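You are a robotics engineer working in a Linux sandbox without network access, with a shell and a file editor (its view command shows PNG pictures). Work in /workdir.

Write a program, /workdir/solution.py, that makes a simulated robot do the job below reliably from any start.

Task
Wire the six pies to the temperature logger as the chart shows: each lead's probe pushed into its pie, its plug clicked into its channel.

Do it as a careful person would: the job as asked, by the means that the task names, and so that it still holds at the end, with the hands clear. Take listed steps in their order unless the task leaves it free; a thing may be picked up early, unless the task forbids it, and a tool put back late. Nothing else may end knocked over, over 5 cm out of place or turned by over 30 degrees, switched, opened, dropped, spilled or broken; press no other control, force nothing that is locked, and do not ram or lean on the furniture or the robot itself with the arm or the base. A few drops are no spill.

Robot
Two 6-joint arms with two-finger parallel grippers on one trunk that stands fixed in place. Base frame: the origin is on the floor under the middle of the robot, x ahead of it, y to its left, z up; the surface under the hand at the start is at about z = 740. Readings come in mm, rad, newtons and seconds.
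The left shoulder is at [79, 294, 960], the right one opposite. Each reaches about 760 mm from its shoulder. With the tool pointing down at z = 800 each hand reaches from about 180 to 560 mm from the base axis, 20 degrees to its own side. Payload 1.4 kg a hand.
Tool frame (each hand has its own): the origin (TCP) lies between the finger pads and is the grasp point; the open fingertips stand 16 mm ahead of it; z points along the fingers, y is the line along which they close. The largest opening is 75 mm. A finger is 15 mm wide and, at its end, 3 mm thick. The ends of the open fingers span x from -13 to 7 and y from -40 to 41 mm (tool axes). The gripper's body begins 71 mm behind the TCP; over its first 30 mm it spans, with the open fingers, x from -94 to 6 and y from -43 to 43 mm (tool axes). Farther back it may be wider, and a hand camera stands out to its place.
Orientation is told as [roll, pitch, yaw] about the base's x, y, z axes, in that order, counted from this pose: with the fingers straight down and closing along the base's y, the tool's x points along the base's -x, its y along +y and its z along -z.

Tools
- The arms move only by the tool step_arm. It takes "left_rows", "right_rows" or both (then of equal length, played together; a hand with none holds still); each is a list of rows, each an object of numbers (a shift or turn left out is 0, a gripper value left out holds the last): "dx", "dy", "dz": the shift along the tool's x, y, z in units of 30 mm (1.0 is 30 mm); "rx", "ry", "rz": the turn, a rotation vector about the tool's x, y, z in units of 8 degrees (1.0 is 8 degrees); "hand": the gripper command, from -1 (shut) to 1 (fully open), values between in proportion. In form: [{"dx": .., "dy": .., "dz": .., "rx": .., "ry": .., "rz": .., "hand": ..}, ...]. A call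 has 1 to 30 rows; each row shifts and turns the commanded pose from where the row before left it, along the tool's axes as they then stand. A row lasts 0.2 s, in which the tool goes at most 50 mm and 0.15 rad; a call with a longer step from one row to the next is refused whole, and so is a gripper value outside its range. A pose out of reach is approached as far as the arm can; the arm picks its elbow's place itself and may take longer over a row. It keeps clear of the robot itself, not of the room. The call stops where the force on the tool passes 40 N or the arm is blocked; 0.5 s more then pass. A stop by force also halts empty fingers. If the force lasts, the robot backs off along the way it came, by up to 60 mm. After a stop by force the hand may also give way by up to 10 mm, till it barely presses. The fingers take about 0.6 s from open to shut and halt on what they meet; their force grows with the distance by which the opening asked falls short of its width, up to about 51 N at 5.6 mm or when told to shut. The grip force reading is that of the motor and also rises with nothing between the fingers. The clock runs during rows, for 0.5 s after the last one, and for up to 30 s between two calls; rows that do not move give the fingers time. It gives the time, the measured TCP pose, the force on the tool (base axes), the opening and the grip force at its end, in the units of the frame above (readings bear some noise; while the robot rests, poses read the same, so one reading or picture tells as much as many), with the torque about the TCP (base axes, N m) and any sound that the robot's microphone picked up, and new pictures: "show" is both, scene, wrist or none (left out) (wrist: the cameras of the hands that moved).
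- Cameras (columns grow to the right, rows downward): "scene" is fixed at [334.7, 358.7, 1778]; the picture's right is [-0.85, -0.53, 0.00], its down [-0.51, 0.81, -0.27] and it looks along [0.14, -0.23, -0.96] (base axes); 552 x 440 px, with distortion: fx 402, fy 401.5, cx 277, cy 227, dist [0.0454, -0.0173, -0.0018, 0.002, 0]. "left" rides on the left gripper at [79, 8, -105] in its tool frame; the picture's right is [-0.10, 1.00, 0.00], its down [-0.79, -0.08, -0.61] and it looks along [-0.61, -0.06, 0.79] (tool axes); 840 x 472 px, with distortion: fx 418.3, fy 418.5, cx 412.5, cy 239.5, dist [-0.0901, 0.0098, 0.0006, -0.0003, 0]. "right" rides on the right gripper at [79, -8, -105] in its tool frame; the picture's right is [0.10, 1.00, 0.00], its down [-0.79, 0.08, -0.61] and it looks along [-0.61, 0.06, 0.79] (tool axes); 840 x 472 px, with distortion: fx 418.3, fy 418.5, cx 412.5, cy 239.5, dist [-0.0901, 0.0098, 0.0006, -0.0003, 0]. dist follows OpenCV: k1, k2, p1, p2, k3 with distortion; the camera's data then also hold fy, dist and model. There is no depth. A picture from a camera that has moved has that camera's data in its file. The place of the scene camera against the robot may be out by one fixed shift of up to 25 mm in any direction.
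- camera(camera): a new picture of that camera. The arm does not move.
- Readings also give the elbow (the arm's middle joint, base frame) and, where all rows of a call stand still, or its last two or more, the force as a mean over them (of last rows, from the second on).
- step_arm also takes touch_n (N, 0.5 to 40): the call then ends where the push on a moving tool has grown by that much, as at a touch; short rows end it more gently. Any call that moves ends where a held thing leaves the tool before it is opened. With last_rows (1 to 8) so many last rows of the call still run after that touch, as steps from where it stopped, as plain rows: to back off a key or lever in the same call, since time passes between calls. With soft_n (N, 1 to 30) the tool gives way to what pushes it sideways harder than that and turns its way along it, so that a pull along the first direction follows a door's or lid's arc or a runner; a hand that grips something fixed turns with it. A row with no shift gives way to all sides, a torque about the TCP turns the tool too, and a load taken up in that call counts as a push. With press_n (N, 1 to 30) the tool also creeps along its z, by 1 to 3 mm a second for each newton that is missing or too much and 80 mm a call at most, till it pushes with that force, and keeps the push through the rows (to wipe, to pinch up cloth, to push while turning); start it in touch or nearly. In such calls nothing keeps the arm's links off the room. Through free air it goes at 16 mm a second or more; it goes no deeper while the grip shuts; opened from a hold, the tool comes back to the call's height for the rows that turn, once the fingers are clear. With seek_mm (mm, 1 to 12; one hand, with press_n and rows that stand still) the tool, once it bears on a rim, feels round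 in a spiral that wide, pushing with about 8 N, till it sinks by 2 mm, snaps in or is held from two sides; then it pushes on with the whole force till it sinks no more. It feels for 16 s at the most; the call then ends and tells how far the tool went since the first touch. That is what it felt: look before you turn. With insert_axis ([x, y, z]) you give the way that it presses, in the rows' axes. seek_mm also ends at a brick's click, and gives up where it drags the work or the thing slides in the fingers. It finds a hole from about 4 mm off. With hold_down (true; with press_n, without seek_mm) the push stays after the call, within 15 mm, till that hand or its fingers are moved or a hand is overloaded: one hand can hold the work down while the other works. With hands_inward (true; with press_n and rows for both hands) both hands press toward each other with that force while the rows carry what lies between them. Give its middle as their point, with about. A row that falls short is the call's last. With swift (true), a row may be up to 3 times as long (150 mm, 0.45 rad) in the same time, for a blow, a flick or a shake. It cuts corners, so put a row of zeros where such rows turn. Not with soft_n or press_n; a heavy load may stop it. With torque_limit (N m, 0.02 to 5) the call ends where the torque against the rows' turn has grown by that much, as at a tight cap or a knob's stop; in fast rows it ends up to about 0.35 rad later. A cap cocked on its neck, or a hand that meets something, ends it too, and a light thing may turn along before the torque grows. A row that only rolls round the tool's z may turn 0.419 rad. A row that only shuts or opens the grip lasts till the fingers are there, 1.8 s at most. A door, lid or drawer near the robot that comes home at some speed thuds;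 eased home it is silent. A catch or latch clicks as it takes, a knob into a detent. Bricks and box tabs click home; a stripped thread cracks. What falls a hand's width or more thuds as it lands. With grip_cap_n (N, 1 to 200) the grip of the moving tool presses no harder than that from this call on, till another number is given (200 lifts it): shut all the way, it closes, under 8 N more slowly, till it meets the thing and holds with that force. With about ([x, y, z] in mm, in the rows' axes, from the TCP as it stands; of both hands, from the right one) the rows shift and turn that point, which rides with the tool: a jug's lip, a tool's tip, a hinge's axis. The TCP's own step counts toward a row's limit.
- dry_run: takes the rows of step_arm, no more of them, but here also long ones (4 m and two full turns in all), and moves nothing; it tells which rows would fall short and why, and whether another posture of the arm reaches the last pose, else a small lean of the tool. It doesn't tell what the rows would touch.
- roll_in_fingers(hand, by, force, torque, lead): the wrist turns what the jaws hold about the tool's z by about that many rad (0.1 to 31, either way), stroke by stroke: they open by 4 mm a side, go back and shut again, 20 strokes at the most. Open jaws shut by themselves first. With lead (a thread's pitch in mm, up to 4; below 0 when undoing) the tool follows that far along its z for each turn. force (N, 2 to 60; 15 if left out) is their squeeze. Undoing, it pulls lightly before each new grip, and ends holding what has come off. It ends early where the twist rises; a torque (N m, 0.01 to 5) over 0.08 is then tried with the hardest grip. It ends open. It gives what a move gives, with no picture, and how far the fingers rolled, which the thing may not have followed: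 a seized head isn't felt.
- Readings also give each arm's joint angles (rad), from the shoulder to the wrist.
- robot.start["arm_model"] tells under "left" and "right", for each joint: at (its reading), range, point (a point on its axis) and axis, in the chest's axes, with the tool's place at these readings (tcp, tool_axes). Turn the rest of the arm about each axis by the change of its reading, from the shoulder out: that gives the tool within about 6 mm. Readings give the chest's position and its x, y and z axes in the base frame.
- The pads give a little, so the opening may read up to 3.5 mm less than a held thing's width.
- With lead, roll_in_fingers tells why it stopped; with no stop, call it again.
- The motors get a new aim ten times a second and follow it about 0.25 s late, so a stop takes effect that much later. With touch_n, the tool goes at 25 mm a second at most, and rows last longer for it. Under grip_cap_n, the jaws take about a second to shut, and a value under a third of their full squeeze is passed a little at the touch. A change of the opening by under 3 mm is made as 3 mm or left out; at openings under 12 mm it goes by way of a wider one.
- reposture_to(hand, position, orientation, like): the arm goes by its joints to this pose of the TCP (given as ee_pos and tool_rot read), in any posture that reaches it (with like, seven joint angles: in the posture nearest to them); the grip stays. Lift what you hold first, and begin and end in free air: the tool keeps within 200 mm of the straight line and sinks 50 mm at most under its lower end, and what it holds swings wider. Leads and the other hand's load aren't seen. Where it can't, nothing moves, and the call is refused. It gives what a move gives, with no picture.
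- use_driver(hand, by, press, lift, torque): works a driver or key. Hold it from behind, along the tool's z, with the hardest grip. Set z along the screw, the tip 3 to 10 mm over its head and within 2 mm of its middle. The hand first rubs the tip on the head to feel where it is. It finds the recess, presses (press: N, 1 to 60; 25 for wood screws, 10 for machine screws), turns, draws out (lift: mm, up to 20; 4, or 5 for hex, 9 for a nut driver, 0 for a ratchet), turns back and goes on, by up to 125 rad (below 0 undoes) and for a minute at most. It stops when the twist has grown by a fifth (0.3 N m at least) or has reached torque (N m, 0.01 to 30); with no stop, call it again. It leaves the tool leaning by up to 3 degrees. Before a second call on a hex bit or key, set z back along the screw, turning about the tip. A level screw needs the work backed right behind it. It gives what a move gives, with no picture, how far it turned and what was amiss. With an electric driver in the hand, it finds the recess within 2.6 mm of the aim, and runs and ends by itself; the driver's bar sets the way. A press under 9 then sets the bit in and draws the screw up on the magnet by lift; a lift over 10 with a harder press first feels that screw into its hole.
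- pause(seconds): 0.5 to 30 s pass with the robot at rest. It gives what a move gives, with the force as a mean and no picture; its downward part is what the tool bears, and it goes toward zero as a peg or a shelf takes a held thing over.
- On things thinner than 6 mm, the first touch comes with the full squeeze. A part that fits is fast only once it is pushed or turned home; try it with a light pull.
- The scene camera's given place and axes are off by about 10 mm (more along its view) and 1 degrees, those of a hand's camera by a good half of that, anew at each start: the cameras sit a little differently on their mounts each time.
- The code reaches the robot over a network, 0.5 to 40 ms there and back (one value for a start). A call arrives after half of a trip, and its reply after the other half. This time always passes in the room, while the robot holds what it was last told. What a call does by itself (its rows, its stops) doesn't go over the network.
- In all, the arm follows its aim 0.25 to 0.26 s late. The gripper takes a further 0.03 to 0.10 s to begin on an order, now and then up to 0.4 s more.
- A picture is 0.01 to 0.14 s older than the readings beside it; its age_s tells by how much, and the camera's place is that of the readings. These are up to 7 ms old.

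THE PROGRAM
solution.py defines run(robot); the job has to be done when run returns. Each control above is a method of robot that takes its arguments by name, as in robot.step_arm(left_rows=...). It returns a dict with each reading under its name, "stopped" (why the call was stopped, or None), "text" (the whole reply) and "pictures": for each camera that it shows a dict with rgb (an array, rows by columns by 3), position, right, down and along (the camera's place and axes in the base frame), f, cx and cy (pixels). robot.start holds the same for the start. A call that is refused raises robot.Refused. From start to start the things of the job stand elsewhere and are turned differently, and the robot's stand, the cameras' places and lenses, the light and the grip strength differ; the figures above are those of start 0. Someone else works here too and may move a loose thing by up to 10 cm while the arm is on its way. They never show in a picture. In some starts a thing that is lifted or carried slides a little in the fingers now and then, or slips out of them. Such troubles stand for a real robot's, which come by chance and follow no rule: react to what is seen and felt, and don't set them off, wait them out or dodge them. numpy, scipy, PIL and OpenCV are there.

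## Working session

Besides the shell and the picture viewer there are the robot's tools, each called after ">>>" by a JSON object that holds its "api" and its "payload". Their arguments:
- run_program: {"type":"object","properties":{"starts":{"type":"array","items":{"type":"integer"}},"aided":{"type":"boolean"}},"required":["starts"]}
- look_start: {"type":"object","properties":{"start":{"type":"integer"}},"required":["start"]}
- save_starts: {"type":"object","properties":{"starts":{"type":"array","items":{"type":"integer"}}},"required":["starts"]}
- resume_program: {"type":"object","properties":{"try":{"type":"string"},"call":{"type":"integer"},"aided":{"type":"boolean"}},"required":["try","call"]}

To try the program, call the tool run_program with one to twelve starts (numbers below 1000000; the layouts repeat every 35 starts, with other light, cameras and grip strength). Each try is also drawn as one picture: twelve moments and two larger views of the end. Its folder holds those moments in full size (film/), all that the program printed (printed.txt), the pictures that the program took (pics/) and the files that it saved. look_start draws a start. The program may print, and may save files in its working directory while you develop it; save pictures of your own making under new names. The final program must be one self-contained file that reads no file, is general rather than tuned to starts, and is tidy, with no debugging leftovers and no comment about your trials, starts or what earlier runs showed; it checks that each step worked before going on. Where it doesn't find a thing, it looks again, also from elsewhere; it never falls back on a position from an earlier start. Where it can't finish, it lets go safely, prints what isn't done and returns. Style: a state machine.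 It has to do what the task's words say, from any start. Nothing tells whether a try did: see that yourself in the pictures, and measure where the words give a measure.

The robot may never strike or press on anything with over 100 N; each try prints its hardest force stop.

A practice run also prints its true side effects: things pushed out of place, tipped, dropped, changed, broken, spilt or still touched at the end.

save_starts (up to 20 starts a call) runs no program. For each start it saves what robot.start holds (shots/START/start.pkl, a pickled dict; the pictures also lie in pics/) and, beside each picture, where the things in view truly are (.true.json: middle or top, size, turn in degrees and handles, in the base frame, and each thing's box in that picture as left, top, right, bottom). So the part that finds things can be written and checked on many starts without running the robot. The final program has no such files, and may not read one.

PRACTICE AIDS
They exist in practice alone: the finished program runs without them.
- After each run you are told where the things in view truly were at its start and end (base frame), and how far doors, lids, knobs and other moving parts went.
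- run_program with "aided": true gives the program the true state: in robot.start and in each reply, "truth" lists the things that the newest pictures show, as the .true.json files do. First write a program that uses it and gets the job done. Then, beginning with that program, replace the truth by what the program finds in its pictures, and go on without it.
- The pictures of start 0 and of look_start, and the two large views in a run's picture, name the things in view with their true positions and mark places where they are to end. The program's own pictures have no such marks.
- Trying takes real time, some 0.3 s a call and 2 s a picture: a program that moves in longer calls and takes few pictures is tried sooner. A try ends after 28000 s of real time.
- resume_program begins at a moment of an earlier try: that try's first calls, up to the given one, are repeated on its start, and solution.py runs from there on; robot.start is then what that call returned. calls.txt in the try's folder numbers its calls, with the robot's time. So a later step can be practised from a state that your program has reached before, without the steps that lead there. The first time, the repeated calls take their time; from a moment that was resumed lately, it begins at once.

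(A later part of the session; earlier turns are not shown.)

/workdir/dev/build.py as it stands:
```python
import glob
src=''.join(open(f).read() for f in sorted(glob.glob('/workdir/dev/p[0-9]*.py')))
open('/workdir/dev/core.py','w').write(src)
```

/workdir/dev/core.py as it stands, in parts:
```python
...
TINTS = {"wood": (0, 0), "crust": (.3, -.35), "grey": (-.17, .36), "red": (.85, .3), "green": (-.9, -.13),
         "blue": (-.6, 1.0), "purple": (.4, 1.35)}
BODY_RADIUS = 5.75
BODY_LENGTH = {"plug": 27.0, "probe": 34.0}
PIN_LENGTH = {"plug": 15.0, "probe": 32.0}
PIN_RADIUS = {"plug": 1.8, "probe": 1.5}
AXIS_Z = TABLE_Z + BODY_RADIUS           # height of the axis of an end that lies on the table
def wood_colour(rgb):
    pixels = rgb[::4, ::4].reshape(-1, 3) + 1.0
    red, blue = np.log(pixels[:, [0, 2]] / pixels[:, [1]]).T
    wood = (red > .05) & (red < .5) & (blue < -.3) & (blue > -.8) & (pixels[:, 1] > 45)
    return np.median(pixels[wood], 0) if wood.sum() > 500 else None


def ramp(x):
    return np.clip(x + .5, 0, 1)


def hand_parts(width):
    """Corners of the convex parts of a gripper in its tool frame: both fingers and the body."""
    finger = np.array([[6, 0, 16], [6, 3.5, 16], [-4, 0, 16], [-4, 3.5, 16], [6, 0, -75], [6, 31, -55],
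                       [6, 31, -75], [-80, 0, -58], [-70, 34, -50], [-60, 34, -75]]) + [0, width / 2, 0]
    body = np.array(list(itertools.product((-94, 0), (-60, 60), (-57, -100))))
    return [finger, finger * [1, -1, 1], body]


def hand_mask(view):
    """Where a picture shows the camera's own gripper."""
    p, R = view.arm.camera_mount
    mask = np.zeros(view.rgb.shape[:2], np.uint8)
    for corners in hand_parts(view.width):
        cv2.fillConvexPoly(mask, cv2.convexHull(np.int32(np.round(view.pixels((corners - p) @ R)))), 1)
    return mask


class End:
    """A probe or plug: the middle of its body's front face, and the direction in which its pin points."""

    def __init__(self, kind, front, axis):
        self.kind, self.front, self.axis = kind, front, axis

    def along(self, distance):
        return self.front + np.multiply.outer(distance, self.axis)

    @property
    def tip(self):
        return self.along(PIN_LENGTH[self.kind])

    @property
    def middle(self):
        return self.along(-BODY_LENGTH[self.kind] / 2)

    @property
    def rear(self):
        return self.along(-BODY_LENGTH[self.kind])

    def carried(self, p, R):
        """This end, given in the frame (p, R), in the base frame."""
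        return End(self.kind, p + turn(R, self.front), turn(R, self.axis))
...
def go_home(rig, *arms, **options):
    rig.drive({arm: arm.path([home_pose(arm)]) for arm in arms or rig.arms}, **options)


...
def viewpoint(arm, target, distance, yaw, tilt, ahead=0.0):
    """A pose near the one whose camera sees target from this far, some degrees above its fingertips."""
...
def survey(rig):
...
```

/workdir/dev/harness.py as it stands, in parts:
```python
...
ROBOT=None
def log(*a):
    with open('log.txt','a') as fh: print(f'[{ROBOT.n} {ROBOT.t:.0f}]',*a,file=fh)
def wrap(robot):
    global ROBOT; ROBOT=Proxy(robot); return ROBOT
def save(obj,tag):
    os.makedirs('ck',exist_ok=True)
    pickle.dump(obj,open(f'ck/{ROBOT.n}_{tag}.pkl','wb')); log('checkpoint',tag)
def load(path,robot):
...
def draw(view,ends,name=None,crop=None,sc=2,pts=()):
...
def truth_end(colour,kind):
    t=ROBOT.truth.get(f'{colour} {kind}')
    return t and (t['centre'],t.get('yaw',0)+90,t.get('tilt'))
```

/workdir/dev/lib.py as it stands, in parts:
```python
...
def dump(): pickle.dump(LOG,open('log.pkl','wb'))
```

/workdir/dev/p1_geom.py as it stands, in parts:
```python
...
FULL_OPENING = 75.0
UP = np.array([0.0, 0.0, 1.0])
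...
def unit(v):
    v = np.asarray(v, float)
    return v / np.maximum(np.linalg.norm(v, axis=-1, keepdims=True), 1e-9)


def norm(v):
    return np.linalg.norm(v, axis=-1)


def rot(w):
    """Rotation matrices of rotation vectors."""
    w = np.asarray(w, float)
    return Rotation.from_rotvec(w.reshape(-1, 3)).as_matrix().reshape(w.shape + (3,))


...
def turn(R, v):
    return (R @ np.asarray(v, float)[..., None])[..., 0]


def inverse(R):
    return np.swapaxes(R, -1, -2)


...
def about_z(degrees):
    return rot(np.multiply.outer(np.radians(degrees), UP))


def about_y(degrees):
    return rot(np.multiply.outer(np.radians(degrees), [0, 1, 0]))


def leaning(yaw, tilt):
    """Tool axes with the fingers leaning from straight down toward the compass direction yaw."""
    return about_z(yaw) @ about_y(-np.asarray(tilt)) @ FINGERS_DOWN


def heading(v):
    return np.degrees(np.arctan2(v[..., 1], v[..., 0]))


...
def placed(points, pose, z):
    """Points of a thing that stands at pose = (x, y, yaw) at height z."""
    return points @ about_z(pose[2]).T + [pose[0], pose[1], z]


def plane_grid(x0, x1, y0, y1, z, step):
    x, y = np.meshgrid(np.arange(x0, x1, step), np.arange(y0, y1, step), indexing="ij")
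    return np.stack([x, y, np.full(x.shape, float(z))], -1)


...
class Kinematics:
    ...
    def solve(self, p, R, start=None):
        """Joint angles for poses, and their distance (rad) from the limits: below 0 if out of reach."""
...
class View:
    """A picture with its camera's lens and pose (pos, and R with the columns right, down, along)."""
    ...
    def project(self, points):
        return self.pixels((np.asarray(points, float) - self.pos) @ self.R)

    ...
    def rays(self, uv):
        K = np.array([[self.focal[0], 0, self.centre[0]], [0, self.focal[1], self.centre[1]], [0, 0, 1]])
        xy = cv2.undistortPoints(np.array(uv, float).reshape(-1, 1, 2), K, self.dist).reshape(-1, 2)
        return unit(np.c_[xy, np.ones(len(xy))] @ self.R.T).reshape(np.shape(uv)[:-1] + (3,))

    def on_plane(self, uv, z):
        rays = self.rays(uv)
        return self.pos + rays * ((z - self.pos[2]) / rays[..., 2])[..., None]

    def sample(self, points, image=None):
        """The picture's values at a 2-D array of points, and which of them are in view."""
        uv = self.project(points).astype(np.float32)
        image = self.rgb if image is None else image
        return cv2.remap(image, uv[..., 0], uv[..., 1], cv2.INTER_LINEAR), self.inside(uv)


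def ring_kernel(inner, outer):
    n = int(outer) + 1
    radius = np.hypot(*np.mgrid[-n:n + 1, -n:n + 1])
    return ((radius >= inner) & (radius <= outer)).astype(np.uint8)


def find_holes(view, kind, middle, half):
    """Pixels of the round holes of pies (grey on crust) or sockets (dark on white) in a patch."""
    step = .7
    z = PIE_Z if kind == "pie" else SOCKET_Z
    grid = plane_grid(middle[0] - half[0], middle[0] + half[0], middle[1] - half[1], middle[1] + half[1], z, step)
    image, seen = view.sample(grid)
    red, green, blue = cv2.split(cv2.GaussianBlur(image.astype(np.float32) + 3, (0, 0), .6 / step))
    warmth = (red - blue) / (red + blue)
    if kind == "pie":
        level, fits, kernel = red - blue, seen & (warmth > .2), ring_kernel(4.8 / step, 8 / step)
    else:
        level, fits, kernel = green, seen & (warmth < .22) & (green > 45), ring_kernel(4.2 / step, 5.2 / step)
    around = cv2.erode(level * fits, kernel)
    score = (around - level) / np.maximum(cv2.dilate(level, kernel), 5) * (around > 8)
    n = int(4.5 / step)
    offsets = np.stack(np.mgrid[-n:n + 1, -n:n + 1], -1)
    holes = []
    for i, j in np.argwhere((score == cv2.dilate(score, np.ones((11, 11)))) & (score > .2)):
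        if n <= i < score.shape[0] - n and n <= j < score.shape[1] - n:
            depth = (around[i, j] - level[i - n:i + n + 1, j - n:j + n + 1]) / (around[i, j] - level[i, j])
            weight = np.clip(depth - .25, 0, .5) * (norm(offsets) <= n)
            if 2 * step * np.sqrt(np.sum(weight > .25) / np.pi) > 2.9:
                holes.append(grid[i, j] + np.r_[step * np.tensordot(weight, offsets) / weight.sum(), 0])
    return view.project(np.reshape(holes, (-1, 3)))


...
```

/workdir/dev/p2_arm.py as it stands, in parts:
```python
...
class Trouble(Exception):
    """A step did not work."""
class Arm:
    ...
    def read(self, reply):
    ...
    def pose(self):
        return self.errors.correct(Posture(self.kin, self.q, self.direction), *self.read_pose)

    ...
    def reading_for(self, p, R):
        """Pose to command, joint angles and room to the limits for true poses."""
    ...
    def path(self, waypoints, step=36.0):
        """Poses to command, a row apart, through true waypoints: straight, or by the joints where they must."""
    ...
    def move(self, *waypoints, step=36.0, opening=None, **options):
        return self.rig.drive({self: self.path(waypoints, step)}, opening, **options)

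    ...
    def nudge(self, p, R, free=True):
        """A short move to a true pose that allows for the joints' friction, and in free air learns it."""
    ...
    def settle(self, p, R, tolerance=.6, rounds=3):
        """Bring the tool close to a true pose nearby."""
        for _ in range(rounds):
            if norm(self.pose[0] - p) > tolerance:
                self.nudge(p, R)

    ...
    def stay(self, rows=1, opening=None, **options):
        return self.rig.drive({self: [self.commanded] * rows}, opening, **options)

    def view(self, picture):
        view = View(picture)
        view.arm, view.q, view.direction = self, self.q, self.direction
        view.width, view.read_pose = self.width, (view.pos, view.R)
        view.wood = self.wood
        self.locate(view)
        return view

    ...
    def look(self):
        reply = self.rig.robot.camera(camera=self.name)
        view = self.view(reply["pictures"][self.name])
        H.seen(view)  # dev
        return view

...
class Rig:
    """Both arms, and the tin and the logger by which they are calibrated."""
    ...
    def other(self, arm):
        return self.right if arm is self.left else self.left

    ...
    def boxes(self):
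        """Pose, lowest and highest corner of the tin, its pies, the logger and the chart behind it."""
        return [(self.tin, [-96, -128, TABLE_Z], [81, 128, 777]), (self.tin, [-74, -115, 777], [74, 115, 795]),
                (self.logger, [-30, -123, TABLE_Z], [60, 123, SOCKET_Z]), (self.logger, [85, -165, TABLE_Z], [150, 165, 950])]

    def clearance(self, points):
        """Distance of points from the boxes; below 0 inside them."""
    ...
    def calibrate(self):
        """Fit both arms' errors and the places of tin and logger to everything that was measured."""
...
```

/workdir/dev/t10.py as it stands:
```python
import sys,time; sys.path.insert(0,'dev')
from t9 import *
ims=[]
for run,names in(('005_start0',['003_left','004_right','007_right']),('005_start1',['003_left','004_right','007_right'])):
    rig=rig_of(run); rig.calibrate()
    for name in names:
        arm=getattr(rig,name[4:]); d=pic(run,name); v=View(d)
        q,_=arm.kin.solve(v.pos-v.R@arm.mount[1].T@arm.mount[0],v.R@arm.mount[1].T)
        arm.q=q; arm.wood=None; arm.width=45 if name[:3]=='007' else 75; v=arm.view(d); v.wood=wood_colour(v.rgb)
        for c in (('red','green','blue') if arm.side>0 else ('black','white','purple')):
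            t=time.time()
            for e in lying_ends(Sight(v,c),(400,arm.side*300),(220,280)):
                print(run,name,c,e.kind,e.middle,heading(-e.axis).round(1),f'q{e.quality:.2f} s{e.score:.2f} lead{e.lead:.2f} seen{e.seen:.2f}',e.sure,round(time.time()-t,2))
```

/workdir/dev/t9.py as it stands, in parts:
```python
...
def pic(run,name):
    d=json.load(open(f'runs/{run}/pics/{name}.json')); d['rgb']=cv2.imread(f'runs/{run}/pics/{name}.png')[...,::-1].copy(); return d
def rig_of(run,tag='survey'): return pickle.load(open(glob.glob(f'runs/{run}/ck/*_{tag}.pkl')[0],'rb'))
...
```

```bash
cd /workdir; python3 - <<'E'
s=open('dev/p1_geom.py').read()
s=s.replace("ring_kernel(4.2 / step, 5.2 / step)","ring_kernel(5.3 / step, 6.3 / step)")
s=s.replace('''def ring_kernel(''','''def silhouette(view, parts):
    """Where a picture shows convex parts, given by their corners."""
    mask = np.zeros(view.rgb.shape[:2], np.uint8)
    for corners in parts:
        if np.min((corners - view.pos) @ view.R[:, 2]) > 5:
            cv2.fillConvexPoly(mask, cv2.convexHull(np.int32(np.round(view.project(corners)))), 1)
    return mask


def box_corners(low, high):
    return np.array(list(itertools.product(*zip(low, high))), float)


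def ring_kernel(''')
open('dev/p1_geom.py','w').write(s)

s=open('dev/p3_ends.py').read()
a=s.index("def hand_parts"); 
s=s[:a]+'''def hand_parts(width):
    """Corners of the convex parts of a gripper in its tool frame: both fingers and the body."""
    finger = np.array([[6, 0, 16], [6, 3.5, 16], [-4, 0, 16], [-4, 3.5, 16], [6, 0, -75], [6, 31, -55],
                       [6, 31, -75], [-80, 0, -58], [-70, 34, -50], [-60, 34, -75]]) + [0, width / 2, 0]
    return [finger, finger * [1, -1, 1], box_corners((-94, -60, -100), (0, 60, -57))]


def in_tool_frame(view):
    """The view with its camera's pose given in the frame of the hand that carries it."""
    view = copy.copy(view)
    view.pos, view.R = view.mount
    return view


def hand_mask(view):
    return silhouette(in_tool_frame(view), hand_parts(view.width))


class End:
    """A probe or plug: the middle of its body's front face, and the direction in which its pin points."""

    def __init__(self, kind, front, axis):
        self.kind, self.front, self.axis = kind, front, axis

    def along(self, distance):
        return self.front + np.multiply.outer(distance, self.axis)

    @property
    def tip(self):
        return self.along(PIN_LENGTH[self.kind])

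    @property
    def middle(self):
        return self.along(-BODY_LENGTH[self.kind] / 2)

    @property
    def grip(self):
        return self.along(-GRIP_TO_FRONT[self.kind])

    def carried(self, p, R):
        """This end, given in the frame (p, R), in the base frame."""
        return End(self.kind, p + turn(R, self.front), turn(R, self.axis))

    def strip(self, view, along, across):
        """Points beside the axis, as a camera sees it."""
        points = self.along(along)
        return points + np.asarray(across)[..., None] * unit(np.cross(points - view.pos, self.axis))


def outline_of(kind):
    """Rows of: along, across, radius by which it bulges along, outward along and across, weight."""
    length, pin, r = BODY_LENGTH[kind], PIN_LENGTH[kind], BODY_RADIUS
    half = [(s, r, 0, 0, 1, 1) for s in np.linspace(2.5 - length, -2, 9)]
    half += [(0, t, np.sqrt((r - .3) ** 2 - t * t), 1, .2, 1.5) for t in (2.8, 3.5, 4.2)]
    half += [(-length, t, -np.sqrt((r - .3) ** 2 - t * t), -1, .2, 1.5) for t in (4.3, 4.8)]
    half += [(-length - s, 3.7 - .105 * s, 0, 0, 1, 1) for s in (4.5, 6.5, 8.5)]
    half += [(s, PIN_RADIUS[kind], 0, 0, 1, .7) for s in np.linspace(5, pin - 5, 5)] + [(pin - .3, .3, 0, 1, 0, .5)]
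    return np.vstack([half, np.array(half) * [1, -1, 1, 1, -1, 1]])


OUTLINES = {kind: outline_of(kind) for kind in BODY_LENGTH}


class Sight:
    """A view in which ends of one colour are sought, leaving out what lies behind the given convex parts.

    An end is sought among those that place(x) gives for stacks of parameters x, scaled to about a mm.
    Of its outline, only what lies less than `back` behind the front face is used."""

    def __init__(self, view, colour, hidden=(), back=50.0):
        self.view, self.back = view, back
        self.image = cv2.GaussianBlur(view.rgb.astype(np.float32), (0, 0), .7)
        ratio = np.log((self.image + 3) / np.float32(view.wood + 3))
        tint = ratio[..., [0, 2]] - ratio[..., [1]]
        distance = {name: norm(tint - np.float32(centre)) for name, centre in TINTS.items()}

        def share(*names):
            nearest = lambda inside: np.min([d for name, d in distance.items() if (name in names) == inside], 0)
            return ramp((nearest(False) - nearest(True)) / .3)

        self.grey, self.wood = share("grey"), share("wood", "crust")
        brightness = cv2.morphologyEx(ratio.mean(-1), cv2.MORPH_OPEN, ring_kernel(0, 3.2))
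        if colour == "white":
            self.own = self.grey * ramp((brightness + .05) / .3)
        elif colour == "black":
            self.own = share("grey", "wood") * ramp((tint[..., 1] - .07) / .12) * ramp(-(brightness + .35) / .3)
        else:
            self.own = share(colour)
        self.shown = 1 - np.float32(hand_mask(view) | silhouette(view, hidden))
        self.layers = np.dstack([self.image, self.own])

    def table(self, kind):
        return OUTLINES[kind][OUTLINES[kind][:, 0] > -self.back]

    def outline(self, end):
        """Points of the outline of a stack of ends, their outward directions, and their weights where in view."""
        along, across, bulge, out_along, out_across, weight = self.table(end.kind).T[..., None]
        axis = end.axis[:, None]
        points = end.front[:, None] + along * axis
        sideways = np.cross(unit(points - self.view.pos), axis)
        sine = np.clip(norm(sideways), .35, 1)[..., None]
        points = points + (bulge * np.sqrt(1 - sine ** 2) * axis + across * sideways) / sine
        shown, seen = self.view.sample(points, self.shown)
        return points, (out_along * axis + out_across * sideways) / sine, weight[:, 0] * shown * seen

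    def quality(self, end):
        """How well the picture shows the outlines of a stack of ends, from 0 to 1, and the share of them in view."""
        points, outward, weight = self.outline(end)
        table = self.table(end.kind)
        inner, outer = (self.view.sample(points + sign * outward, self.layers)[0] for sign in (-1, 1))
        edge = np.tanh(3 * norm(inner[..., :3] - outer[..., :3]) / (norm(inner[..., :3] + outer[..., :3]) / 2 + 40))
        painted = .5 * edge * (.3 + .7 * inner[..., 3]) + .5 * (inner[..., 3] - outer[..., 3])
        value = np.where(table[:, 0] <= 0, painted, edge)
        seen = weight.sum(1) / table[:, 5].sum()
        return np.sum(value * weight, 1) / table[:, 5].sum() / (.7 * seen + .3), seen

    def search(self, place, spans):
        """The best parameters on a grid of unit steps, and their quality."""
        trials = np.array(list(itertools.product(*[np.arange(-n, n + 1.0) for n in spans])))
        scores = self.quality(place(trials))[0] - .03 * np.sum((trials / np.maximum(spans, 1)) ** 2, 1)
        return trials[scores.argmax()], scores.max()

    def refine(self, place, x, spread):
        """The end near place(x) whose outline lies on the picture's edges; spread is how far from 0 x may be."""
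        for reach in (1.4, 1.0, .8):
            points, outward, weight = (part[0] for part in self.outline(place(x[None])))
            steps = np.linspace(-reach, reach, 15)
            profile = self.view.sample(points[:, None] + steps[:, None] * outward[:, None], self.image)[0]
            slope = norm(np.gradient(profile, steps, axis=1)) ** 4 + 1e-3
            edges = self.view.project(points + (slope @ steps / slope.sum(1))[:, None] * outward)
            normals = self.view.project(points + outward) - self.view.project(points)
            normals *= (np.sqrt(weight) * np.minimum(slope.max(1) ** .25 / 30, 1) / .15 / norm(normals) ** 2)[:, None]
            for _ in range(3):
                trials = x + .01 * np.eye(len(x) + 1, len(x), -1)
                r = np.sum((self.view.project(self.outline(place(trials))[0]) - edges) * normals, -1)
                J, trust = (r[1:] - r[0]) / .01, 1 / (1 + r[0] ** 2 / 4)
                prior = 1 / np.square(spread)
                x = x - np.linalg.solve(J * trust @ J.T + np.diag(prior), J * trust @ r[0] + prior * x)
        stack = place(x[None])
        end = End(stack.kind, stack.front[0], stack.axis[0])
        end.quality, end.seen = (value[0] for value in self.quality(stack))
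        return end

    def band(self, end, layer, first, last, across):
        """A layer's values in rows across the axis, from first to last along it; rows out of view are left out."""
        points = end.strip(self.view, np.arange(first, last)[:, None], [across])
        shown, seen = self.view.sample(points, self.shown)
        seen = (seen & (shown > .5)).all(1)
        return self.view.sample(points, layer)[0][seen if seen.mean() > .5 else seen & False]

    def steel(self, end, first, last):
        """How much greyer than its sides a stretch of the axis ahead of the body is; NaN if it is hidden."""
        grey = self.band(end, self.grey, first, last, [-4.5, -1, 0, 1, 4.5])
        return np.mean(grey[:, 1:4].max(1) - grey[:, [0, 4]].min(1)) if len(grey) else np.nan


def level_end(kind, middle, yaw):
    """Placing of an end that lies level: along, across, and turned in steps of 4 degrees."""
    def place(x):
        axis = about_z(yaw + 4 * x[:, 2])[..., 0]
        return End(kind, middle + x[:, :2] @ about_z(yaw).T[:2] + axis * BODY_LENGTH[kind] / 2, axis)
    return place


def lying_ends(sight, middle, half, z=AXIS_Z):
    """The ends that lie level in a patch, the clearest first."""
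    grid = plane_grid(middle[0] - half[0], middle[0] + half[0], middle[1] - half[1], middle[1] + half[1], z, 1.5)
    own, seen = sight.view.sample(grid, sight.own * sight.shown)
    offsets = 1.5 * np.stack(np.mgrid[-11:12, -11:12], -1)
    yaws, responses = np.arange(0, 180, 12), []
    for yaw in yaws:
        along, across = np.abs(np.moveaxis(offsets @ about_z(yaw)[:2, :2], -1, 0))
        inner, outer = (along < 14) & (across < 4.5), (along < 14) & (across > 8) & (across < 12)
        responses.append(cv2.filter2D(own * seen, -1, inner / inner.sum() - 1.2 * outer / outer.sum()))
    best = np.max(responses, 0)
    peaks = np.argwhere((best == cv2.dilate(best, ring_kernel(0, 6))) & (best > .38))
    ends = []
    for i, j in sorted(peaks, key=lambda ij: -best[tuple(ij)])[:7]:
        yaw = yaws[np.argmax([response[i, j] for response in responses])]
        fits = []
        for kind, flip in itertools.product(BODY_LENGTH, (0, 180)):
            place = level_end(kind, grid[i, j], yaw + flip)
            end = sight.refine(place, sight.search(place, (6, 3, 3))[0], np.full(3, 9.0))
            pin, needle = sight.steel(end, 5, 12), sight.steel(end, 20, 29)
            end.score = end.quality + .15 * np.nan_to_num(pin) + .25 * np.nan_to_num(needle - .3) * (1 if kind == "probe" else -1)
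            end.in_view = np.isfinite(pin + needle)
            fits.append(end)
        end, second = sorted(fits, key=lambda end: -end.score)[:2]
        filled = sight.band(end, sight.own, 3 - BODY_LENGTH[end.kind], -2, [-4, -2, 0, 2, 4])
        end.filled = filled.mean() if len(filled) else 0
        end.lead = end.score - second.score
        end.sure = end.in_view and end.seen > .7 and end.lead > .08
        if end.score > .4 and end.filled > .55:
            ends.append(end)
    ends.sort(key=lambda end: -end.score)
    return [end for k, end in enumerate(ends) if all(norm(end.middle - other.middle) > 9 for other in ends[:k])]


def near_held(held):
    """Placing near a held end, in the tool frame: along it, across it, toward a finger, swung and skewed."""
    sideways = np.array([0.0, 1, 0])
    across = np.cross(sideways, held.axis)

    def place(x):
        axis = unit(held.axis + .04 * x[:, 3:] @ [across, sideways])
        return End(held.kind, held.grip + x[:, :3] @ [held.axis, across, sideways] + GRIP_TO_FRONT[held.kind] * axis, axis)
    return place
'''
s=s.replace('''PIN_LENGTH = {''','''GRIP_TO_FRONT = {kind: length - 5.5 for kind, length in BODY_LENGTH.items()}
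PIN_LENGTH = {''',1)
open('dev/p3_ends.py','w').write(s)
s=open('dev/p2_arm.py').read()
s=s.replace("        view.wood = self.wood\n","        view.wood, view.mount = self.wood, self.camera_mount\n")
open('dev/p2_arm.py','w').write(s)
E
cat > dev/p5_pick.py <<'E'


# ---------------------------------------------------------------- finding and picking up an end

GRIP = np.array([.5, 0, 16 - BODY_RADIUS])      # where the axis of a held end passes between the pads
LIGHT_GRIP, FULL_GRIP = 3, 200


def holding(arm):
    return 8.5 < arm.width < 13


def ends_in_view(rig, arm, colour, middle, half):
    furniture = [placed(box_corners(low, high), pose, 0) for pose, low, high in rig.boxes()[:3]]
    view = arm.look()
    ends = lying_ends(Sight(view, colour, furniture), middle, half)
    H.log("ends", colour, *[f"| {e.kind} {e.middle} {heading(-e.axis):.0f} q{e.quality:.2f} s{e.score:.2f} l{e.lead:.2f} f{e.filled:.2f} {e.sure}" for e in ends])  # dev
    H.draw(view, ends, "ends", sc=1)  # dev
    return ends


def hand_points(width):
    """Points all over a gripper and its camera, in the tool frame."""
    parts = hand_parts(width) + [box_corners((55, -25, -125), (100, 25, -85))]
    share = np.linspace(0, 1, 6)[:, None, None, None]
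    return np.vstack([(share * part[:, None] + (1 - share) * part[None]).reshape(-1, 3) for part in parts])


def grasp_pose(end, tilt, roll):
    R = rot(np.multiply.outer(np.radians(roll), end.axis)) @ leaning(heading(-end.axis), tilt)
    return end.grip - R @ GRIP, R


def plan_grasp(rig, arm, end, opening):
    """Tilt and roll with which the hand reaches a lying end clear of tin and logger; None if there are none."""
    tilt, roll = np.array(list(itertools.product((0, 8, 16, -10), (0, 7, -7, 14, -14, 20, -20))), float).T
    p, R = grasp_pose(end, tilt, roll)
    room = np.minimum(arm.reading_for(p, R)[3], arm.reading_for(p - 50 * R[..., 2], R)[3])
    gap = rig.clearance(p[:, None] + hand_points(opening) @ inverse(R)).min(1)
    cost = np.abs(roll) + .4 * np.abs(tilt) + 5 * np.maximum(0, 5 - gap) + 200 * np.maximum(0, .1 - room) + 1e3 * (room < .02)
    best = cost.argmin()
    H.log("grasp plan", tilt[best], roll[best], f"gap {gap[best]:.0f} room {room[best]:.2f}")  # dev
    return (tilt[best], roll[best]) if cost[best] < 100 else None


def seek(rig, arm, colour, kind, hint=None):
    """Look the table over for an end, first where it was last seen."""
    places = [np.array([x, rig.tin[1] + arm.side * y, AXIS_Z]) for x, y in
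              ((370, 250), (370, 340), (480, 280), (270, 290), (450, 420), (300, 400), (250, 200), (520, 200))]
    if hint is not None:
        places.sort(key=lambda place: norm(place - hint))
    for place in places:
        arm.move(viewpoint(arm, place, 330, 0, 0), opening=FULL_OPENING)
        ends = ends_in_view(rig, arm, colour, place, (200, 250))
        for end in sorted(ends, key=lambda end: end.kind != kind)[:2]:
            if end.kind == kind or not end.sure:
                arm.move(viewpoint(arm, end.middle, 260, np.clip(heading(-end.axis), -60, 60), 0, ahead=10))
                for close in ends_in_view(rig, arm, colour, end.middle, (75, 75)):
                    if close.kind == kind and close.sure:
                        return close
    raise Trouble("the %s %s is not found" % (colour, kind))


def refit(arm, colour, end, spans=(5, 5, 2)):
    """A lying end as a new picture shows it; Trouble if it is no longer there."""
    view = arm.look()
    sight, place = Sight(view, colour), level_end(end.kind, end.middle, heading(end.axis))
    found = sight.refine(place, sight.search(place, spans)[0], np.full(3, 9.0))
    H.log("refit", found.middle - end.middle, f"{heading(-found.axis):.1f} q{found.quality:.2f} seen{found.seen:.2f}")  # dev
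    H.draw(view, [found], "refit", 100)  # dev
    if found.quality < .3:
        raise Trouble("the %s %s has moved" % (colour, end.kind))
    return found


def in_hand(view, colour, held, spans, spread):
    """The held end, in the tool frame, as its hand's camera shows it."""
    sight, place = Sight(in_tool_frame(view), colour), near_held(held)
    found = sight.refine(place, sight.search(place, spans)[0], np.array(spread))
    H.log("in hand", found.grip, found.axis * 100, f"q{found.quality:.2f} seen{found.seen:.2f} w{view.width}")  # dev
    H.draw(sight.view, [found], "hand", 100)  # dev
    return found


def pick(rig, arm, colour, end, opening=24):
    """Take a lying end by the rear of its body; the end in the tool frame."""
    lean = plan_grasp(rig, arm, end, opening)
    if lean is None:
        raise Trouble("the %s %s lies where the hand cannot take it" % (colour, end.kind))

    def above(height):
        p, R = grasp_pose(end, *lean)
        return p - height * R[:, 2], R

    arm.move(above(45), opening=opening)
    end = refit(arm, colour, end, (7, 7, 2))
    arm.move(above(12), step=15)
    end = refit(arm, colour, end, (3, 3, 1))
    for depth in range(-3, 14, 3):
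        p, R = above(-depth)
        arm.nudge(p, R, free=depth < 0)
        if depth >= 0 and arm.pose[0][2] - p[2] > 2 and arm.force[2] > 1.5:
            break
    p, R = arm.pose
    axis = end.axis @ R
    held = End(end.kind, GRIP + GRIP_TO_FRONT[end.kind] * axis, axis)
    in_hand(arm.look(), colour, held, (5, 0, 5, 0, 2), (9, .3, 9, .3, 9))  # dev
    arm.stay(opening=0, grip_cap_n=25)
    H.log("gripped", arm.width, p - above(0)[0])  # dev
    if not holding(arm):
        raise Trouble("the fingers did not close on the %s %s alone" % (colour, end.kind))
    arm.move(above(20), (p + 90 * UP, R), step=20)
    axis = unit(axis * [1, 0, 1])
    held = End(end.kind, GRIP + GRIP_TO_FRONT[end.kind] * axis, axis)
    return in_hand(arm.look(), colour, held, (6, 0, 1, 0, 1), (9, .7, 2, .5, 2))
E
cat > dev/p6_pivot.py <<'E'


# ---------------------------------------------------------------- swinging an end in the fingers
#
# An end is picked up crosswise to the fingers, but it goes in upright. The other hand's
# fingertip swings it in a light grip; its swing is the angle from the fingers to its pin.

def swing_of(held):
    return np.degrees(np.arctan2(held.axis[0], held.axis[2]))


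def swung(held, swing):
    axis = about_y(swing) @ UP
    return End(held.kind, held.grip + GRIP_TO_FRONT[held.kind] * axis, axis)


def pusher_pose(holder, meeting, held, swing, wanted, back=0.0):
    """Pose of the other hand in which the edge of its shut fingers holds the pin at this swing."""
    push, along = about_y(wanted) @ [-1, 0, 0], np.array([0.0, holder.side, 0])
    R = np.c_[push, np.cross(along, push), along]
    contact = swung(held, swing).along(8.5) + about_y(swing) @ [PIN_RADIUS[held.kind], 0, 0]
    return meeting[0] + meeting[1] @ (contact - R @ [6, 0, 8 + back]), meeting[1] @ R


def watching_pose(holder, pusher, meeting, held):
    across = heading(meeting[1][:, 1] * holder.side)
    return viewpoint(pusher, held.carried(*meeting).front, 250, across, 26, ahead=10)


def plan_meeting(rig, holder, held, wanted):
    """A pose of the holding hand, beside and above the tin, at which both arms have room."""
    pusher, s = rig.other(holder), holder.side
    options = np.array(list(itertools.product((-30, -70, 10), (130, 90, 170), (35, 45, 25), (20, 10, 30))), float)
    cost = np.abs(options - options[0]) @ [.001, .001, .002, .002]
    poses = [(np.array([rig.tin[0] + dx, rig.tin[1] + s * dy, 940]),
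              rot(np.radians(-20 * s) * about_z(-s * yaw)[:, 0]) @ leaning(-s * yaw, tilt)) for dx, dy, yaw, tilt in options]
    stack = lambda poses: [np.array(part) for part in zip(*poses)]
    room = holder.reading_for(*stack(poses))[3]
    for swing, back in ((110, 70), (110, 0), (wanted, 0)):
        room = np.minimum(room, pusher.reading_for(*stack([pusher_pose(holder, pose, held, swing, wanted + 15, back) for pose in poses]))[3])
    best = np.argmax(np.minimum(room, .2) - .3 * cost)
    H.log("meeting", options[best], f"room {room[best]:.2f}")  # dev
    return poses[best]


def watch(holder, pusher, colour, held, spans):
    """The held end with its swing as the other hand's camera sees it from the side."""
    view = pusher.look()
    p, R = holder.pose
    view.pos, view.R = (view.pos - p) @ R, R.T @ view.R
    sight, place = Sight(view, colour, back=12), near_held(held)
    found = sight.refine(place, sight.search(place, spans)[0], np.array([9, 9, .5, 9, .3]))
    H.log("watch", found.grip, f"swing {swing_of(found):.1f} q{found.quality:.2f} seen{found.seen:.2f}")  # dev
    H.draw(view, [found], "watch", 70, 3)  # dev
    return swung(held, swing_of(found))


def pivot(rig, holder, colour, held, least, most):
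    """Swing the held end to between least and most; the end in the tool frame."""
    pusher = rig.other(holder)
    wanted = min(least + 6, (least + most) / 2)
    meeting = plan_meeting(rig, holder, held, wanted)
    p, R = holder.pose
    holder.move((np.r_[p[:2], max(p[2], 880)], R), meeting)
    meeting = holder.pose
    touch = lambda swing, back=0: pusher_pose(holder, meeting, held, swing, wanted + 15, back)
    aim = wanted + 4
    for _ in range(4):
        start = swing_of(held) + 22
        pusher.move(touch(start, 90), touch(start, 25), opening=0)
        pusher.move(touch(start), step=15)
        holder.stay(opening=0, grip_cap_n=LIGHT_GRIP)
        H.draw(pusher.look(), [], "before", sc=1)  # dev
        pusher.move(*[touch(swing) for swing in np.linspace(start, aim, 9)[1:]], contact=True)
        H.draw(pusher.look(), [], "pushed", sc=1); H.log("pushed", pusher.pose[0] - touch(aim)[0], pusher.force, holder.force, holder.width)  # dev
        holder.stay(opening=0, grip_cap_n=FULL_GRIP)
        pusher.move(touch(aim + 20), touch(aim + 20, 60), watching_pose(holder, pusher, meeting, held))
        held = watch(holder, pusher, colour, swung(held, wanted + 8), (6, 6, 0, 10, 0))
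        if swing_of(held) <= most:
            break
        aim -= swing_of(held) - wanted
    return held
E
cat > dev/p7_insert.py <<'E'


# ---------------------------------------------------------------- putting an end into its hole

def upright_pose(held, tip, yaw):
    """Pose of the hand that holds an end upright with its tip at a point."""
    R = leaning(yaw, swing_of(held))
    R = rot(np.cross(R @ held.axis, -UP)) @ R
    return tip - turn(R, held.tip), R


def best_yaw(arm, held, hole):
    """The compass direction of the hand that leaves the arm most room over a hole, and that room."""
    offsets = np.array([0, -8, 8, -16, 16])
    yaws = heading(hole - arm.base) + offsets
    room = np.min([arm.reading_for(*upright_pose(held, hole + height * UP, yaws))[3]
                   for height in (35, -PIN_LENGTH[held.kind] - 12)], 0)
    best = np.argmax(np.minimum(room, .15) - .002 * np.abs(offsets))
    return yaws[best], room[best]


def least_swing(arm, held, hole):
    for swing in range(22, 52, 3):
        if best_yaw(arm, swung(held, swing), hole)[1] > .08:
            break
    return swing


class Target:
    """A hole that is followed from picture to picture by the look of its surroundings."""

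    STEP = .5

    def __init__(self, view, point, held):
        self.point = point
        self.reference = self.patch(view, held, 30)

    def patch(self, view, held, half):
        """The fine detail of the surface about the hole, and where hand and end leave it in view."""
        x, y, z = self.point
        grid = plane_grid(x - half, x + half + .1, y - half, y + half + .1, z, self.STEP)
        pin = held.strip(in_tool_frame(view), np.array([[-40], [PIN_LENGTH[held.kind] + 1]]), [[-3.5, 3.5]])
        body = held.strip(in_tool_frame(view), np.array([[-40], [4]]), [[-7.5, 7.5]])
        hidden = hand_mask(view) | silhouette(in_tool_frame(view), [pin.reshape(-1, 3), body.reshape(-1, 3)])
        shown = 1 - np.float32(cv2.dilate(hidden, np.ones((5, 5))))
        level = np.log(view.rgb[..., 0] + np.float32(12))
        blur = lambda sigma: cv2.GaussianBlur(level * shown, (0, 0), sigma) / (cv2.GaussianBlur(shown, (0, 0), sigma) + 1e-3)
        detail, seen = view.sample(grid, np.dstack([blur(.8) - blur(5), shown]))
        weight = detail[..., 1] * seen
        return detail[..., 0] * weight, weight

    def follow(self, view, held, reach=12):
        """Where the hole is by a later view's reckoning."""
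        (old, old_weight), (new, new_weight) = self.reference, self.patch(view, held, 30 + reach)
        overlap = lambda a, b: cv2.matchTemplate(a, b, cv2.TM_CCORR)
        match = overlap(new, old) / np.sqrt(overlap(new ** 2, old_weight) * overlap(new_weight, old ** 2) + 1e-3)
        match = cv2.resize(match, None, fx=5, fy=5, interpolation=cv2.INTER_CUBIC)
        shift = ((np.array(np.unravel_index(match.argmax(), match.shape)) + .5) / 5 - .5) * self.STEP - reach
        ray = unit(self.point + np.r_[shift, 0] - view.pos)
        H.log("follow", shift, f"match {match.max():.2f}")  # dev
        return view.pos + ray * (ray @ (self.point - view.pos))


def sight_hole(rig, arm, view, index):
    """Where a hole is by this view's reckoning."""
    holes = rig.holes
    kind, first = ("pie", 0) if index < 6 else ("socket", 6)
    pixels = find_holes(view, kind, holes[index], (110, 110))
    found = view.on_plane(pixels, holes[index, 2]) if len(pixels) else np.zeros((0, 3))
    H.log("holes", [(k, (found[norm(found - holes[k]).argmin()] - holes[k])[:2].round(1).tolist()) for k in range(first, first + 6) if len(found) and norm(found - holes[k]).min() < 14])  # dev
    if not len(found) or norm(found - holes[index]).min() > 14:
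        raise Trouble("the hole is not seen")
    shift = found[norm(found - holes[index]).argmin()] - holes[index]
    gaps = norm(holes[first:first + 6, None] + shift - found)
    view.holes = {first + k: pixels[gaps[k].argmin()] for k in range(6) if gaps[k].min() < 4}
    arm.sightings.append(view)
    rig.calibrate()
    ray = view.rays(view.holes[index])
    return view.pos + ray * (ray @ (rig.holes[index] - view.pos))


def enter(rig, arm, colour, held, index):
    """Bring the tip of the held end into its hole; the hole's Target and the held end."""
    yaw = best_yaw(arm, held, rig.holes[index])[0]
    arm.move(upright_pose(held, rig.holes[index] + 80 * UP, yaw), upright_pose(held, rig.holes[index] + 25 * UP, yaw))
    view = arm.look()
    held = in_hand(view, colour, held, (5, 2, 1, 0, 1), (3, 1.5, 2, .7, 2))
    hole = sight_hole(rig, arm, view, index)
    arm.settle(*upright_pose(held, hole + 14 * UP, yaw), rounds=1)
    view = arm.look()
    held = in_hand(view, colour, held, (1, 0, 0, 0, 0), (1, .5, 1, .3, 1))
    hole = sight_hole(rig, arm, view, index)
    target = Target(view, hole, held)
    for attempt in range(6):
        for _ in range(4):
            arm.settle(*upright_pose(held, hole + 5 * UP, yaw), rounds=2)
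            view = arm.look()
            hole = target.follow(view, held)
            error = held.carried(*arm.pose).tip - hole
            H.log("aim", error); H.draw(view, [held.carried(*arm.pose)], "aim", 60, 3, [hole])  # dev
            if norm(error[:2]) < .8:
                break
        arm.nudge(*upright_pose(held, hole - 5 * UP, yaw), free=False)
        view = arm.look()
        hole = target.follow(view, held)
        tip = held.carried(*arm.pose).tip
        H.log("touch", tip - hole, arm.force); H.draw(view, [held.carried(*arm.pose)], "touch", 60, 3, [hole])  # dev
        if tip[2] < hole[2] - 3:
            return target, held
        resting = view.on_plane(view.project(tip), hole[2])
        H.log("resting", resting - hole)  # dev
        p, R = arm.pose
        held = End(held.kind, held.front + np.clip(resting - tip, -3, 3) @ R, held.axis)
        arm.nudge(p + 6 * UP, R, free=False)
    raise Trouble("the tip does not find its hole")
E
cat > solution.py <<'E'
import sys; sys.path.insert(0,'/workdir/dev')
from core import *
import harness as H, time
def extra(r): return [l for l in r['text'].split('\n') if not l.startswith(('left','right','chest','t:','stops so'))]
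def run(robot):
    rig=Rig(H.wrap(robot)); survey(rig); H.log(rig.tin,rig.logger); H.save(rig,'survey')
    arm,colour,index=(rig.left,'green',4) if int(__import__('os').getcwd().split('start')[-1])%2 else (rig.right,'black',1)
    e=seek(rig,arm,colour,'probe'); H.log(H.truth_end(colour,'probe'))
    held=pick(rig,arm,colour,e); H.save((rig),'picked')
    least=least_swing(arm,held,rig.holes[index]); H.log('least',least)
    held=pivot(rig,arm,colour,held,least,max(least+12,40))
    go_home(rig,rig.other(arm)); rig.held=held; H.save(rig,'pivoted')
    rig.target,rig.held=enter(rig,arm,colour,held,index); H.save(rig,'entered')
E
python3 - <<'E'
s=open('/workdir/dev/harness.py').read()
s=s.replace("    pickle.dump(obj,open(f'ck/{ROBOT.n}_{tag}.pkl','wb')); log('checkpoint',tag)","""    for a in getattr(obj,'rig',obj).arms:
        for v in a.sightings: v.rgb=np.zeros((1,1,3),np.uint8)
    pickle.dump(obj,open(f'ck/{ROBOT.n}_{tag}.pkl','wb')); log('checkpoint',tag)""")
open('/workdir/dev/harness.py','w').write(s)
E
python3 dev/build.py; sed -i 's/arm.wood=None;/arm.wood=wood_colour(d["rgb"]);/' dev/t10.py; sed -i "s/lead{e.lead:.2f}/lead{e.lead:.2f} f{e.filled:.2f}/" dev/t10.py; python3 dev/t10.py | grep -E "black|white|rror|File"
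```

```text
005_start0 004_right black probe [ 387.2 -112.   745.8] -14.9 q0.45 s0.76 lead0.20 f0.81 seen1.00 True 0.52
005_start0 004_right black plug [ 377.7 -148.   745.8] -16.2 q0.52 s0.75 lead0.11 f0.84 seen1.00 True 0.52
005_start0 004_right black probe [ 398.6 -115.5  745.8] -15.9 q0.32 s0.65 lead0.06 f0.76 seen1.00 False 0.52
005_start0 007_right black plug [ 377.7 -150.2  745.8] 176.8 q0.52 s0.73 lead0.13 f0.75 seen1.00 True 0.47
005_start0 007_right black probe [ 389.1 -113.4  745.8] -14.0 q0.41 s0.71 lead0.16 f0.80 seen1.00 True 0.47
005_start0 007_right white probe [ 462.9 -216.1  745.8] 7.9 q0.59 s0.91 lead0.08 f0.99 seen1.00 True 0.21
005_start0 007_right white plug [ 470.9 -253.1  745.8] 5.7 q0.56 s0.79 lead0.11 f1.00 seen0.94 True 0.21
005_start1 004_right black probe [ 358.  -126.6  745.8] -179.9 q0.56 s0.88 lead0.18 f0.89 seen1.00 True 0.5
005_start1 004_right black probe [ 353.2 -164.   745.8] -179.3 q0.53 s0.85 lead0.19 f0.98 seen1.00 True 0.5
005_start1 004_right white probe [ 271.6 -161.1  745.8] 170.7 q0.26 s0.58 lead0.27 f0.63 seen0.68 False 0.51
005_start1 007_right black plug [ 347.  -162.1  745.8] -2.2 q0.65 s0.87 lead0.00 f1.00 seen1.00 False 0.51
005_start1 007_right black probe [ 359.9 -127.4  745.8] 179.4 q0.47 s0.80 lead0.10 f0.85 seen1.00 True 0.51
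005_start1 007_right black plug [ 586.3 -156.4  745.8] -166.1 q0.31 s0.43 lead0.09 f0.78 seen1.00 True 0.51
005_start1 007_right white plug [ 593.  -141.9  745.8] -168.4 q0.32 s0.49 lead0.01 f0.98 seen1.00 False 0.49
```

```bash
cd /workdir; cat > dev/t18.py <<'E'
import sys,time; sys.path.insert(0,'dev')
from t9 import *
ims=[]
for run,name,mid,c in(('005_start0','007_right',(400,-130),'black'),('005_start1','004_right',(365,-145),'black'),('005_start1','007_right',(365,-145),'black'),('005_start0','007_right',(470,-235),'white')):
    rig=rig_of(run); rig.calibrate()
    arm=getattr(rig,name[4:]); d=pic(run,name); v=View(d)
    q,_=arm.kin.solve(v.pos-v.R@arm.mount[1].T@arm.mount[0],v.R@arm.mount[1].T)
    arm.q=q; arm.wood=wood_colour(d['rgb']); arm.width=45 if name[:3]=='007' else 75; v=arm.view(d)
    s=Sight(v,c); g=plane_grid(mid[0]-70,mid[0]+70,mid[1]-38,mid[1]+38,745,.25)[::-1,::-1]
    g3=lambda m:cv2.cvtColor((255*v.sample(g,m)[0]).astype(np.uint8),cv2.COLOR_GRAY2BGR)
    ims.append(np.hstack([v.sample(g)[0][...,::-1],cv2.resize(np.vstack([g3(s.own),g3(s.grey)]),None,fx=.5,fy=.5)]))
cv2.imwrite('tmp/m.png',np.hstack(ims))
E
python3 dev/t18.py
```

```text
(no output)
```

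View /workdir/tmp/m.png

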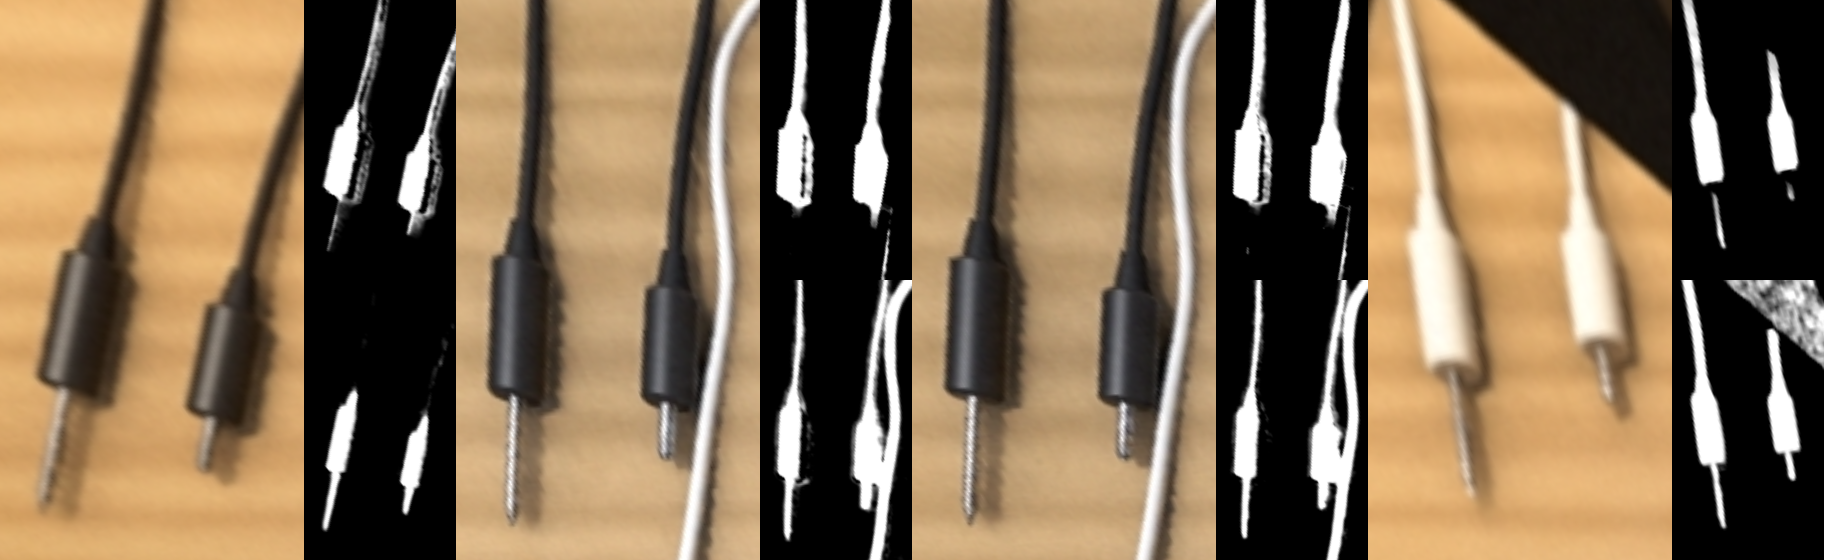

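```bash
cd /workdir; python3 - <<'E'
s=open('dev/p3_ends.py').read()
s=s.replace('''

def level_end(''','''
    def pointing(self, end):
        """Above 0 if what is ahead of the body differs more from it in colour than what is behind it."""
        length = BODY_LENGTH[end.kind]
        bands = [self.band(end, self.image, first, first + 7, [-1, 0, 1]) for first in (5, -length / 2 - 3, -length - 11)]
        if min(map(len, bands)) == 0:
            return np.nan
        ahead, body, behind = (np.log(np.median(band.max(1), 0) + 15) for band in bands)
        return np.tanh(norm(ahead - body) - norm(behind - body))


def level_end(''',1)
s=s.replace('''            pin, needle = sight.steel(end, 5, 12), sight.steel(end, 20, 29)
            end.score = end.quality + .15 * np.nan_to_num(pin) + .25 * np.nan_to_num(needle - .3) * (1 if kind == "probe" else -1)
            end.in_view = np.isfinite(pin + needle)
''','''            signs = np.array([sight.steel(end, 5, 12), sight.pointing(end), sight.steel(end, 20, 29) - .3])
            end.score = end.quality + np.nan_to_num(signs) @ [.1, .25, .2 if kind == "probe" else -.2]
            end.in_view = np.isfinite(signs).all()
''')
open('dev/p3_ends.py','w').write(s)
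E
python3 dev/build.py; python3 dev/t10.py | cut -c5-
```

```text
start0 003_left red probe [414.5 501.1 745.8] 26.3 q0.62 s1.00 lead0.28 f1.00 seen1.00 True 0.26
start0 003_left green probe [474.9 293.7 745.8] -14.8 q0.58 s0.94 lead0.22 f1.00 seen1.00 True 0.29
start0 003_left green plug [461.6 257.7 745.8] -14.7 q0.64 s0.94 lead0.42 f1.00 seen1.00 True 0.29
start0 003_left blue plug [490.9 359.2 745.8] -21.6 q0.57 s0.82 lead0.39 f1.00 seen1.00 True 0.23
start0 003_left blue probe [509.7 392.6 745.8] -21.3 q0.47 s0.75 lead0.06 f0.97 seen1.00 False 0.23
start0 004_right black probe [ 387.2 -112.   745.8] -14.9 q0.45 s0.85 lead0.32 f0.81 seen1.00 True 0.53
start0 004_right black plug [ 377.7 -148.   745.8] -16.2 q0.52 s0.81 lead0.35 f0.84 seen1.00 True 0.53
start0 004_right black plug [ 397.  -114.1  745.8] -20.3 q0.38 s0.56 lead0.01 f0.84 seen1.00 False 0.53
start0 004_right white plug [ 464.5 -251.2  745.8] 8.4 q0.59 s0.72 lead0.06 f0.99 seen0.70 False 0.42
start0 004_right purple probe [ 436.9 -324.8  745.8] -16.7 q0.46 s0.79 lead0.18 f1.00 seen1.00 True 0.23
start0 004_right purple plug [ 425.9 -360.7  745.8] -15.1 q0.51 s0.74 lead0.38 f0.99 seen1.00 True 0.23
start0 007_right black probe [ 389.1 -113.4  745.8] -14.0 q0.41 s0.78 lead0.27 f0.80 seen1.00 True 0.55
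start0 007_right black plug [ 377.7 -150.2  745.8] 176.8 q0.52 s0.69 lead0.11 f0.75 seen1.00 True 0.55
start0 007_right white probe [ 462.9 -216.1  745.8] 7.9 q0.59 s0.98 lead0.12 f0.99 seen1.00 True 0.23
start0 007_right white plug [ 470.9 -253.1  745.8] 5.7 q0.56 s0.72 lead0.20 f1.00 seen0.94 False 0.23
start0 007_right purple probe [ 436.2 -326.5  745.8] -16.5 q0.44 s0.76 lead0.14 f1.00 seen1.00 True 0.23
start0 007_right purple plug [ 426.5 -362.7  745.8] -16.8 q0.52 s0.76 lead0.29 f0.99 seen1.00 True 0.23
start1 003_left red plug [268.4 436.7 745.8] 12.1 q0.78 s0.78 lead0.07 f1.00 seen0.73 False 0.4
start1 003_left red plug [266.3 474.9 745.8] 12.1 q0.71 s0.71 lead0.03 f1.00 seen0.57 False 0.4
start1 003_left green probe [295.6 316.2 745.8] 15.4 q0.78 s0.93 lead0.29 f1.00 seen1.00 True 0.53
start1 003_left green plug [302.4 278.9 745.8] 15.5 q0.78 s0.84 lead0.22 f1.00 seen1.00 True 0.53
start1 003_left blue plug [360.3 355.5 745.8] -13.5 q0.75 s1.01 lead0.38 f1.00 seen1.00 True 0.42
start1 003_left blue probe [365.6 395.3 745.8] -9.9 q0.67 s1.01 lead0.27 f1.00 seen1.00 True 0.42
start1 004_right black probe [ 358.  -126.6  745.8] -179.9 q0.56 s0.86 lead0.26 f0.89 seen1.00 True 0.55
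start1 004_right black plug [ 349.8 -164.1  745.8] -2.9 q0.50 s0.76 lead0.08 f1.00 seen1.00 False 0.55
start1 004_right black plug [440.  -17.2 745.8] 83.0 q0.31 s0.50 lead0.19 f0.82 seen1.00 True 0.55
start1 004_right black plug [339.  -48.6 745.8] 160.6 q0.21 s0.47 lead0.08 f0.56 seen1.00 True 0.55
start1 004_right white probe [ 271.6 -161.1  745.8] 170.7 q0.26 s0.50 lead0.20 f0.63 seen0.68 False 0.54
start1 004_right purple plug [ 324.6 -305.4  745.8] 22.7 q0.65 s0.80 lead0.23 f0.88 seen1.00 True 0.24
start1 004_right purple probe [ 314.9 -268.4  745.8] 21.6 q0.65 s0.80 lead0.19 f0.92 seen0.98 True 0.24
start1 007_right black plug [ 346.6 -164.7  745.8] -5.6 q0.62 s0.98 lead0.22 f0.98 seen1.00 True 0.57
start1 007_right black probe [ 359.9 -127.4  745.8] 179.4 q0.47 s0.81 lead0.21 f0.85 seen1.00 True 0.57
start1 007_right black plug [ 591.1 -153.9  745.8] -5.9 q0.28 s0.43 lead0.06 f0.86 seen1.00 False 0.57
start1 007_right white plug [ 593.9 -140.9  745.8] 21.0 q0.39 s0.66 lead0.29 f1.00 seen1.00 True 0.56
start1 007_right purple plug [ 324.1 -306.2  745.8] 22.7 q0.69 s0.71 lead0.15 f0.85 seen0.98 False 0.29
start1 007_right purple probe [ 313.9 -269.3  745.8] -157.6 q0.63 s0.67 lead0.01 f0.86 seen0.81 False 0.29
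```

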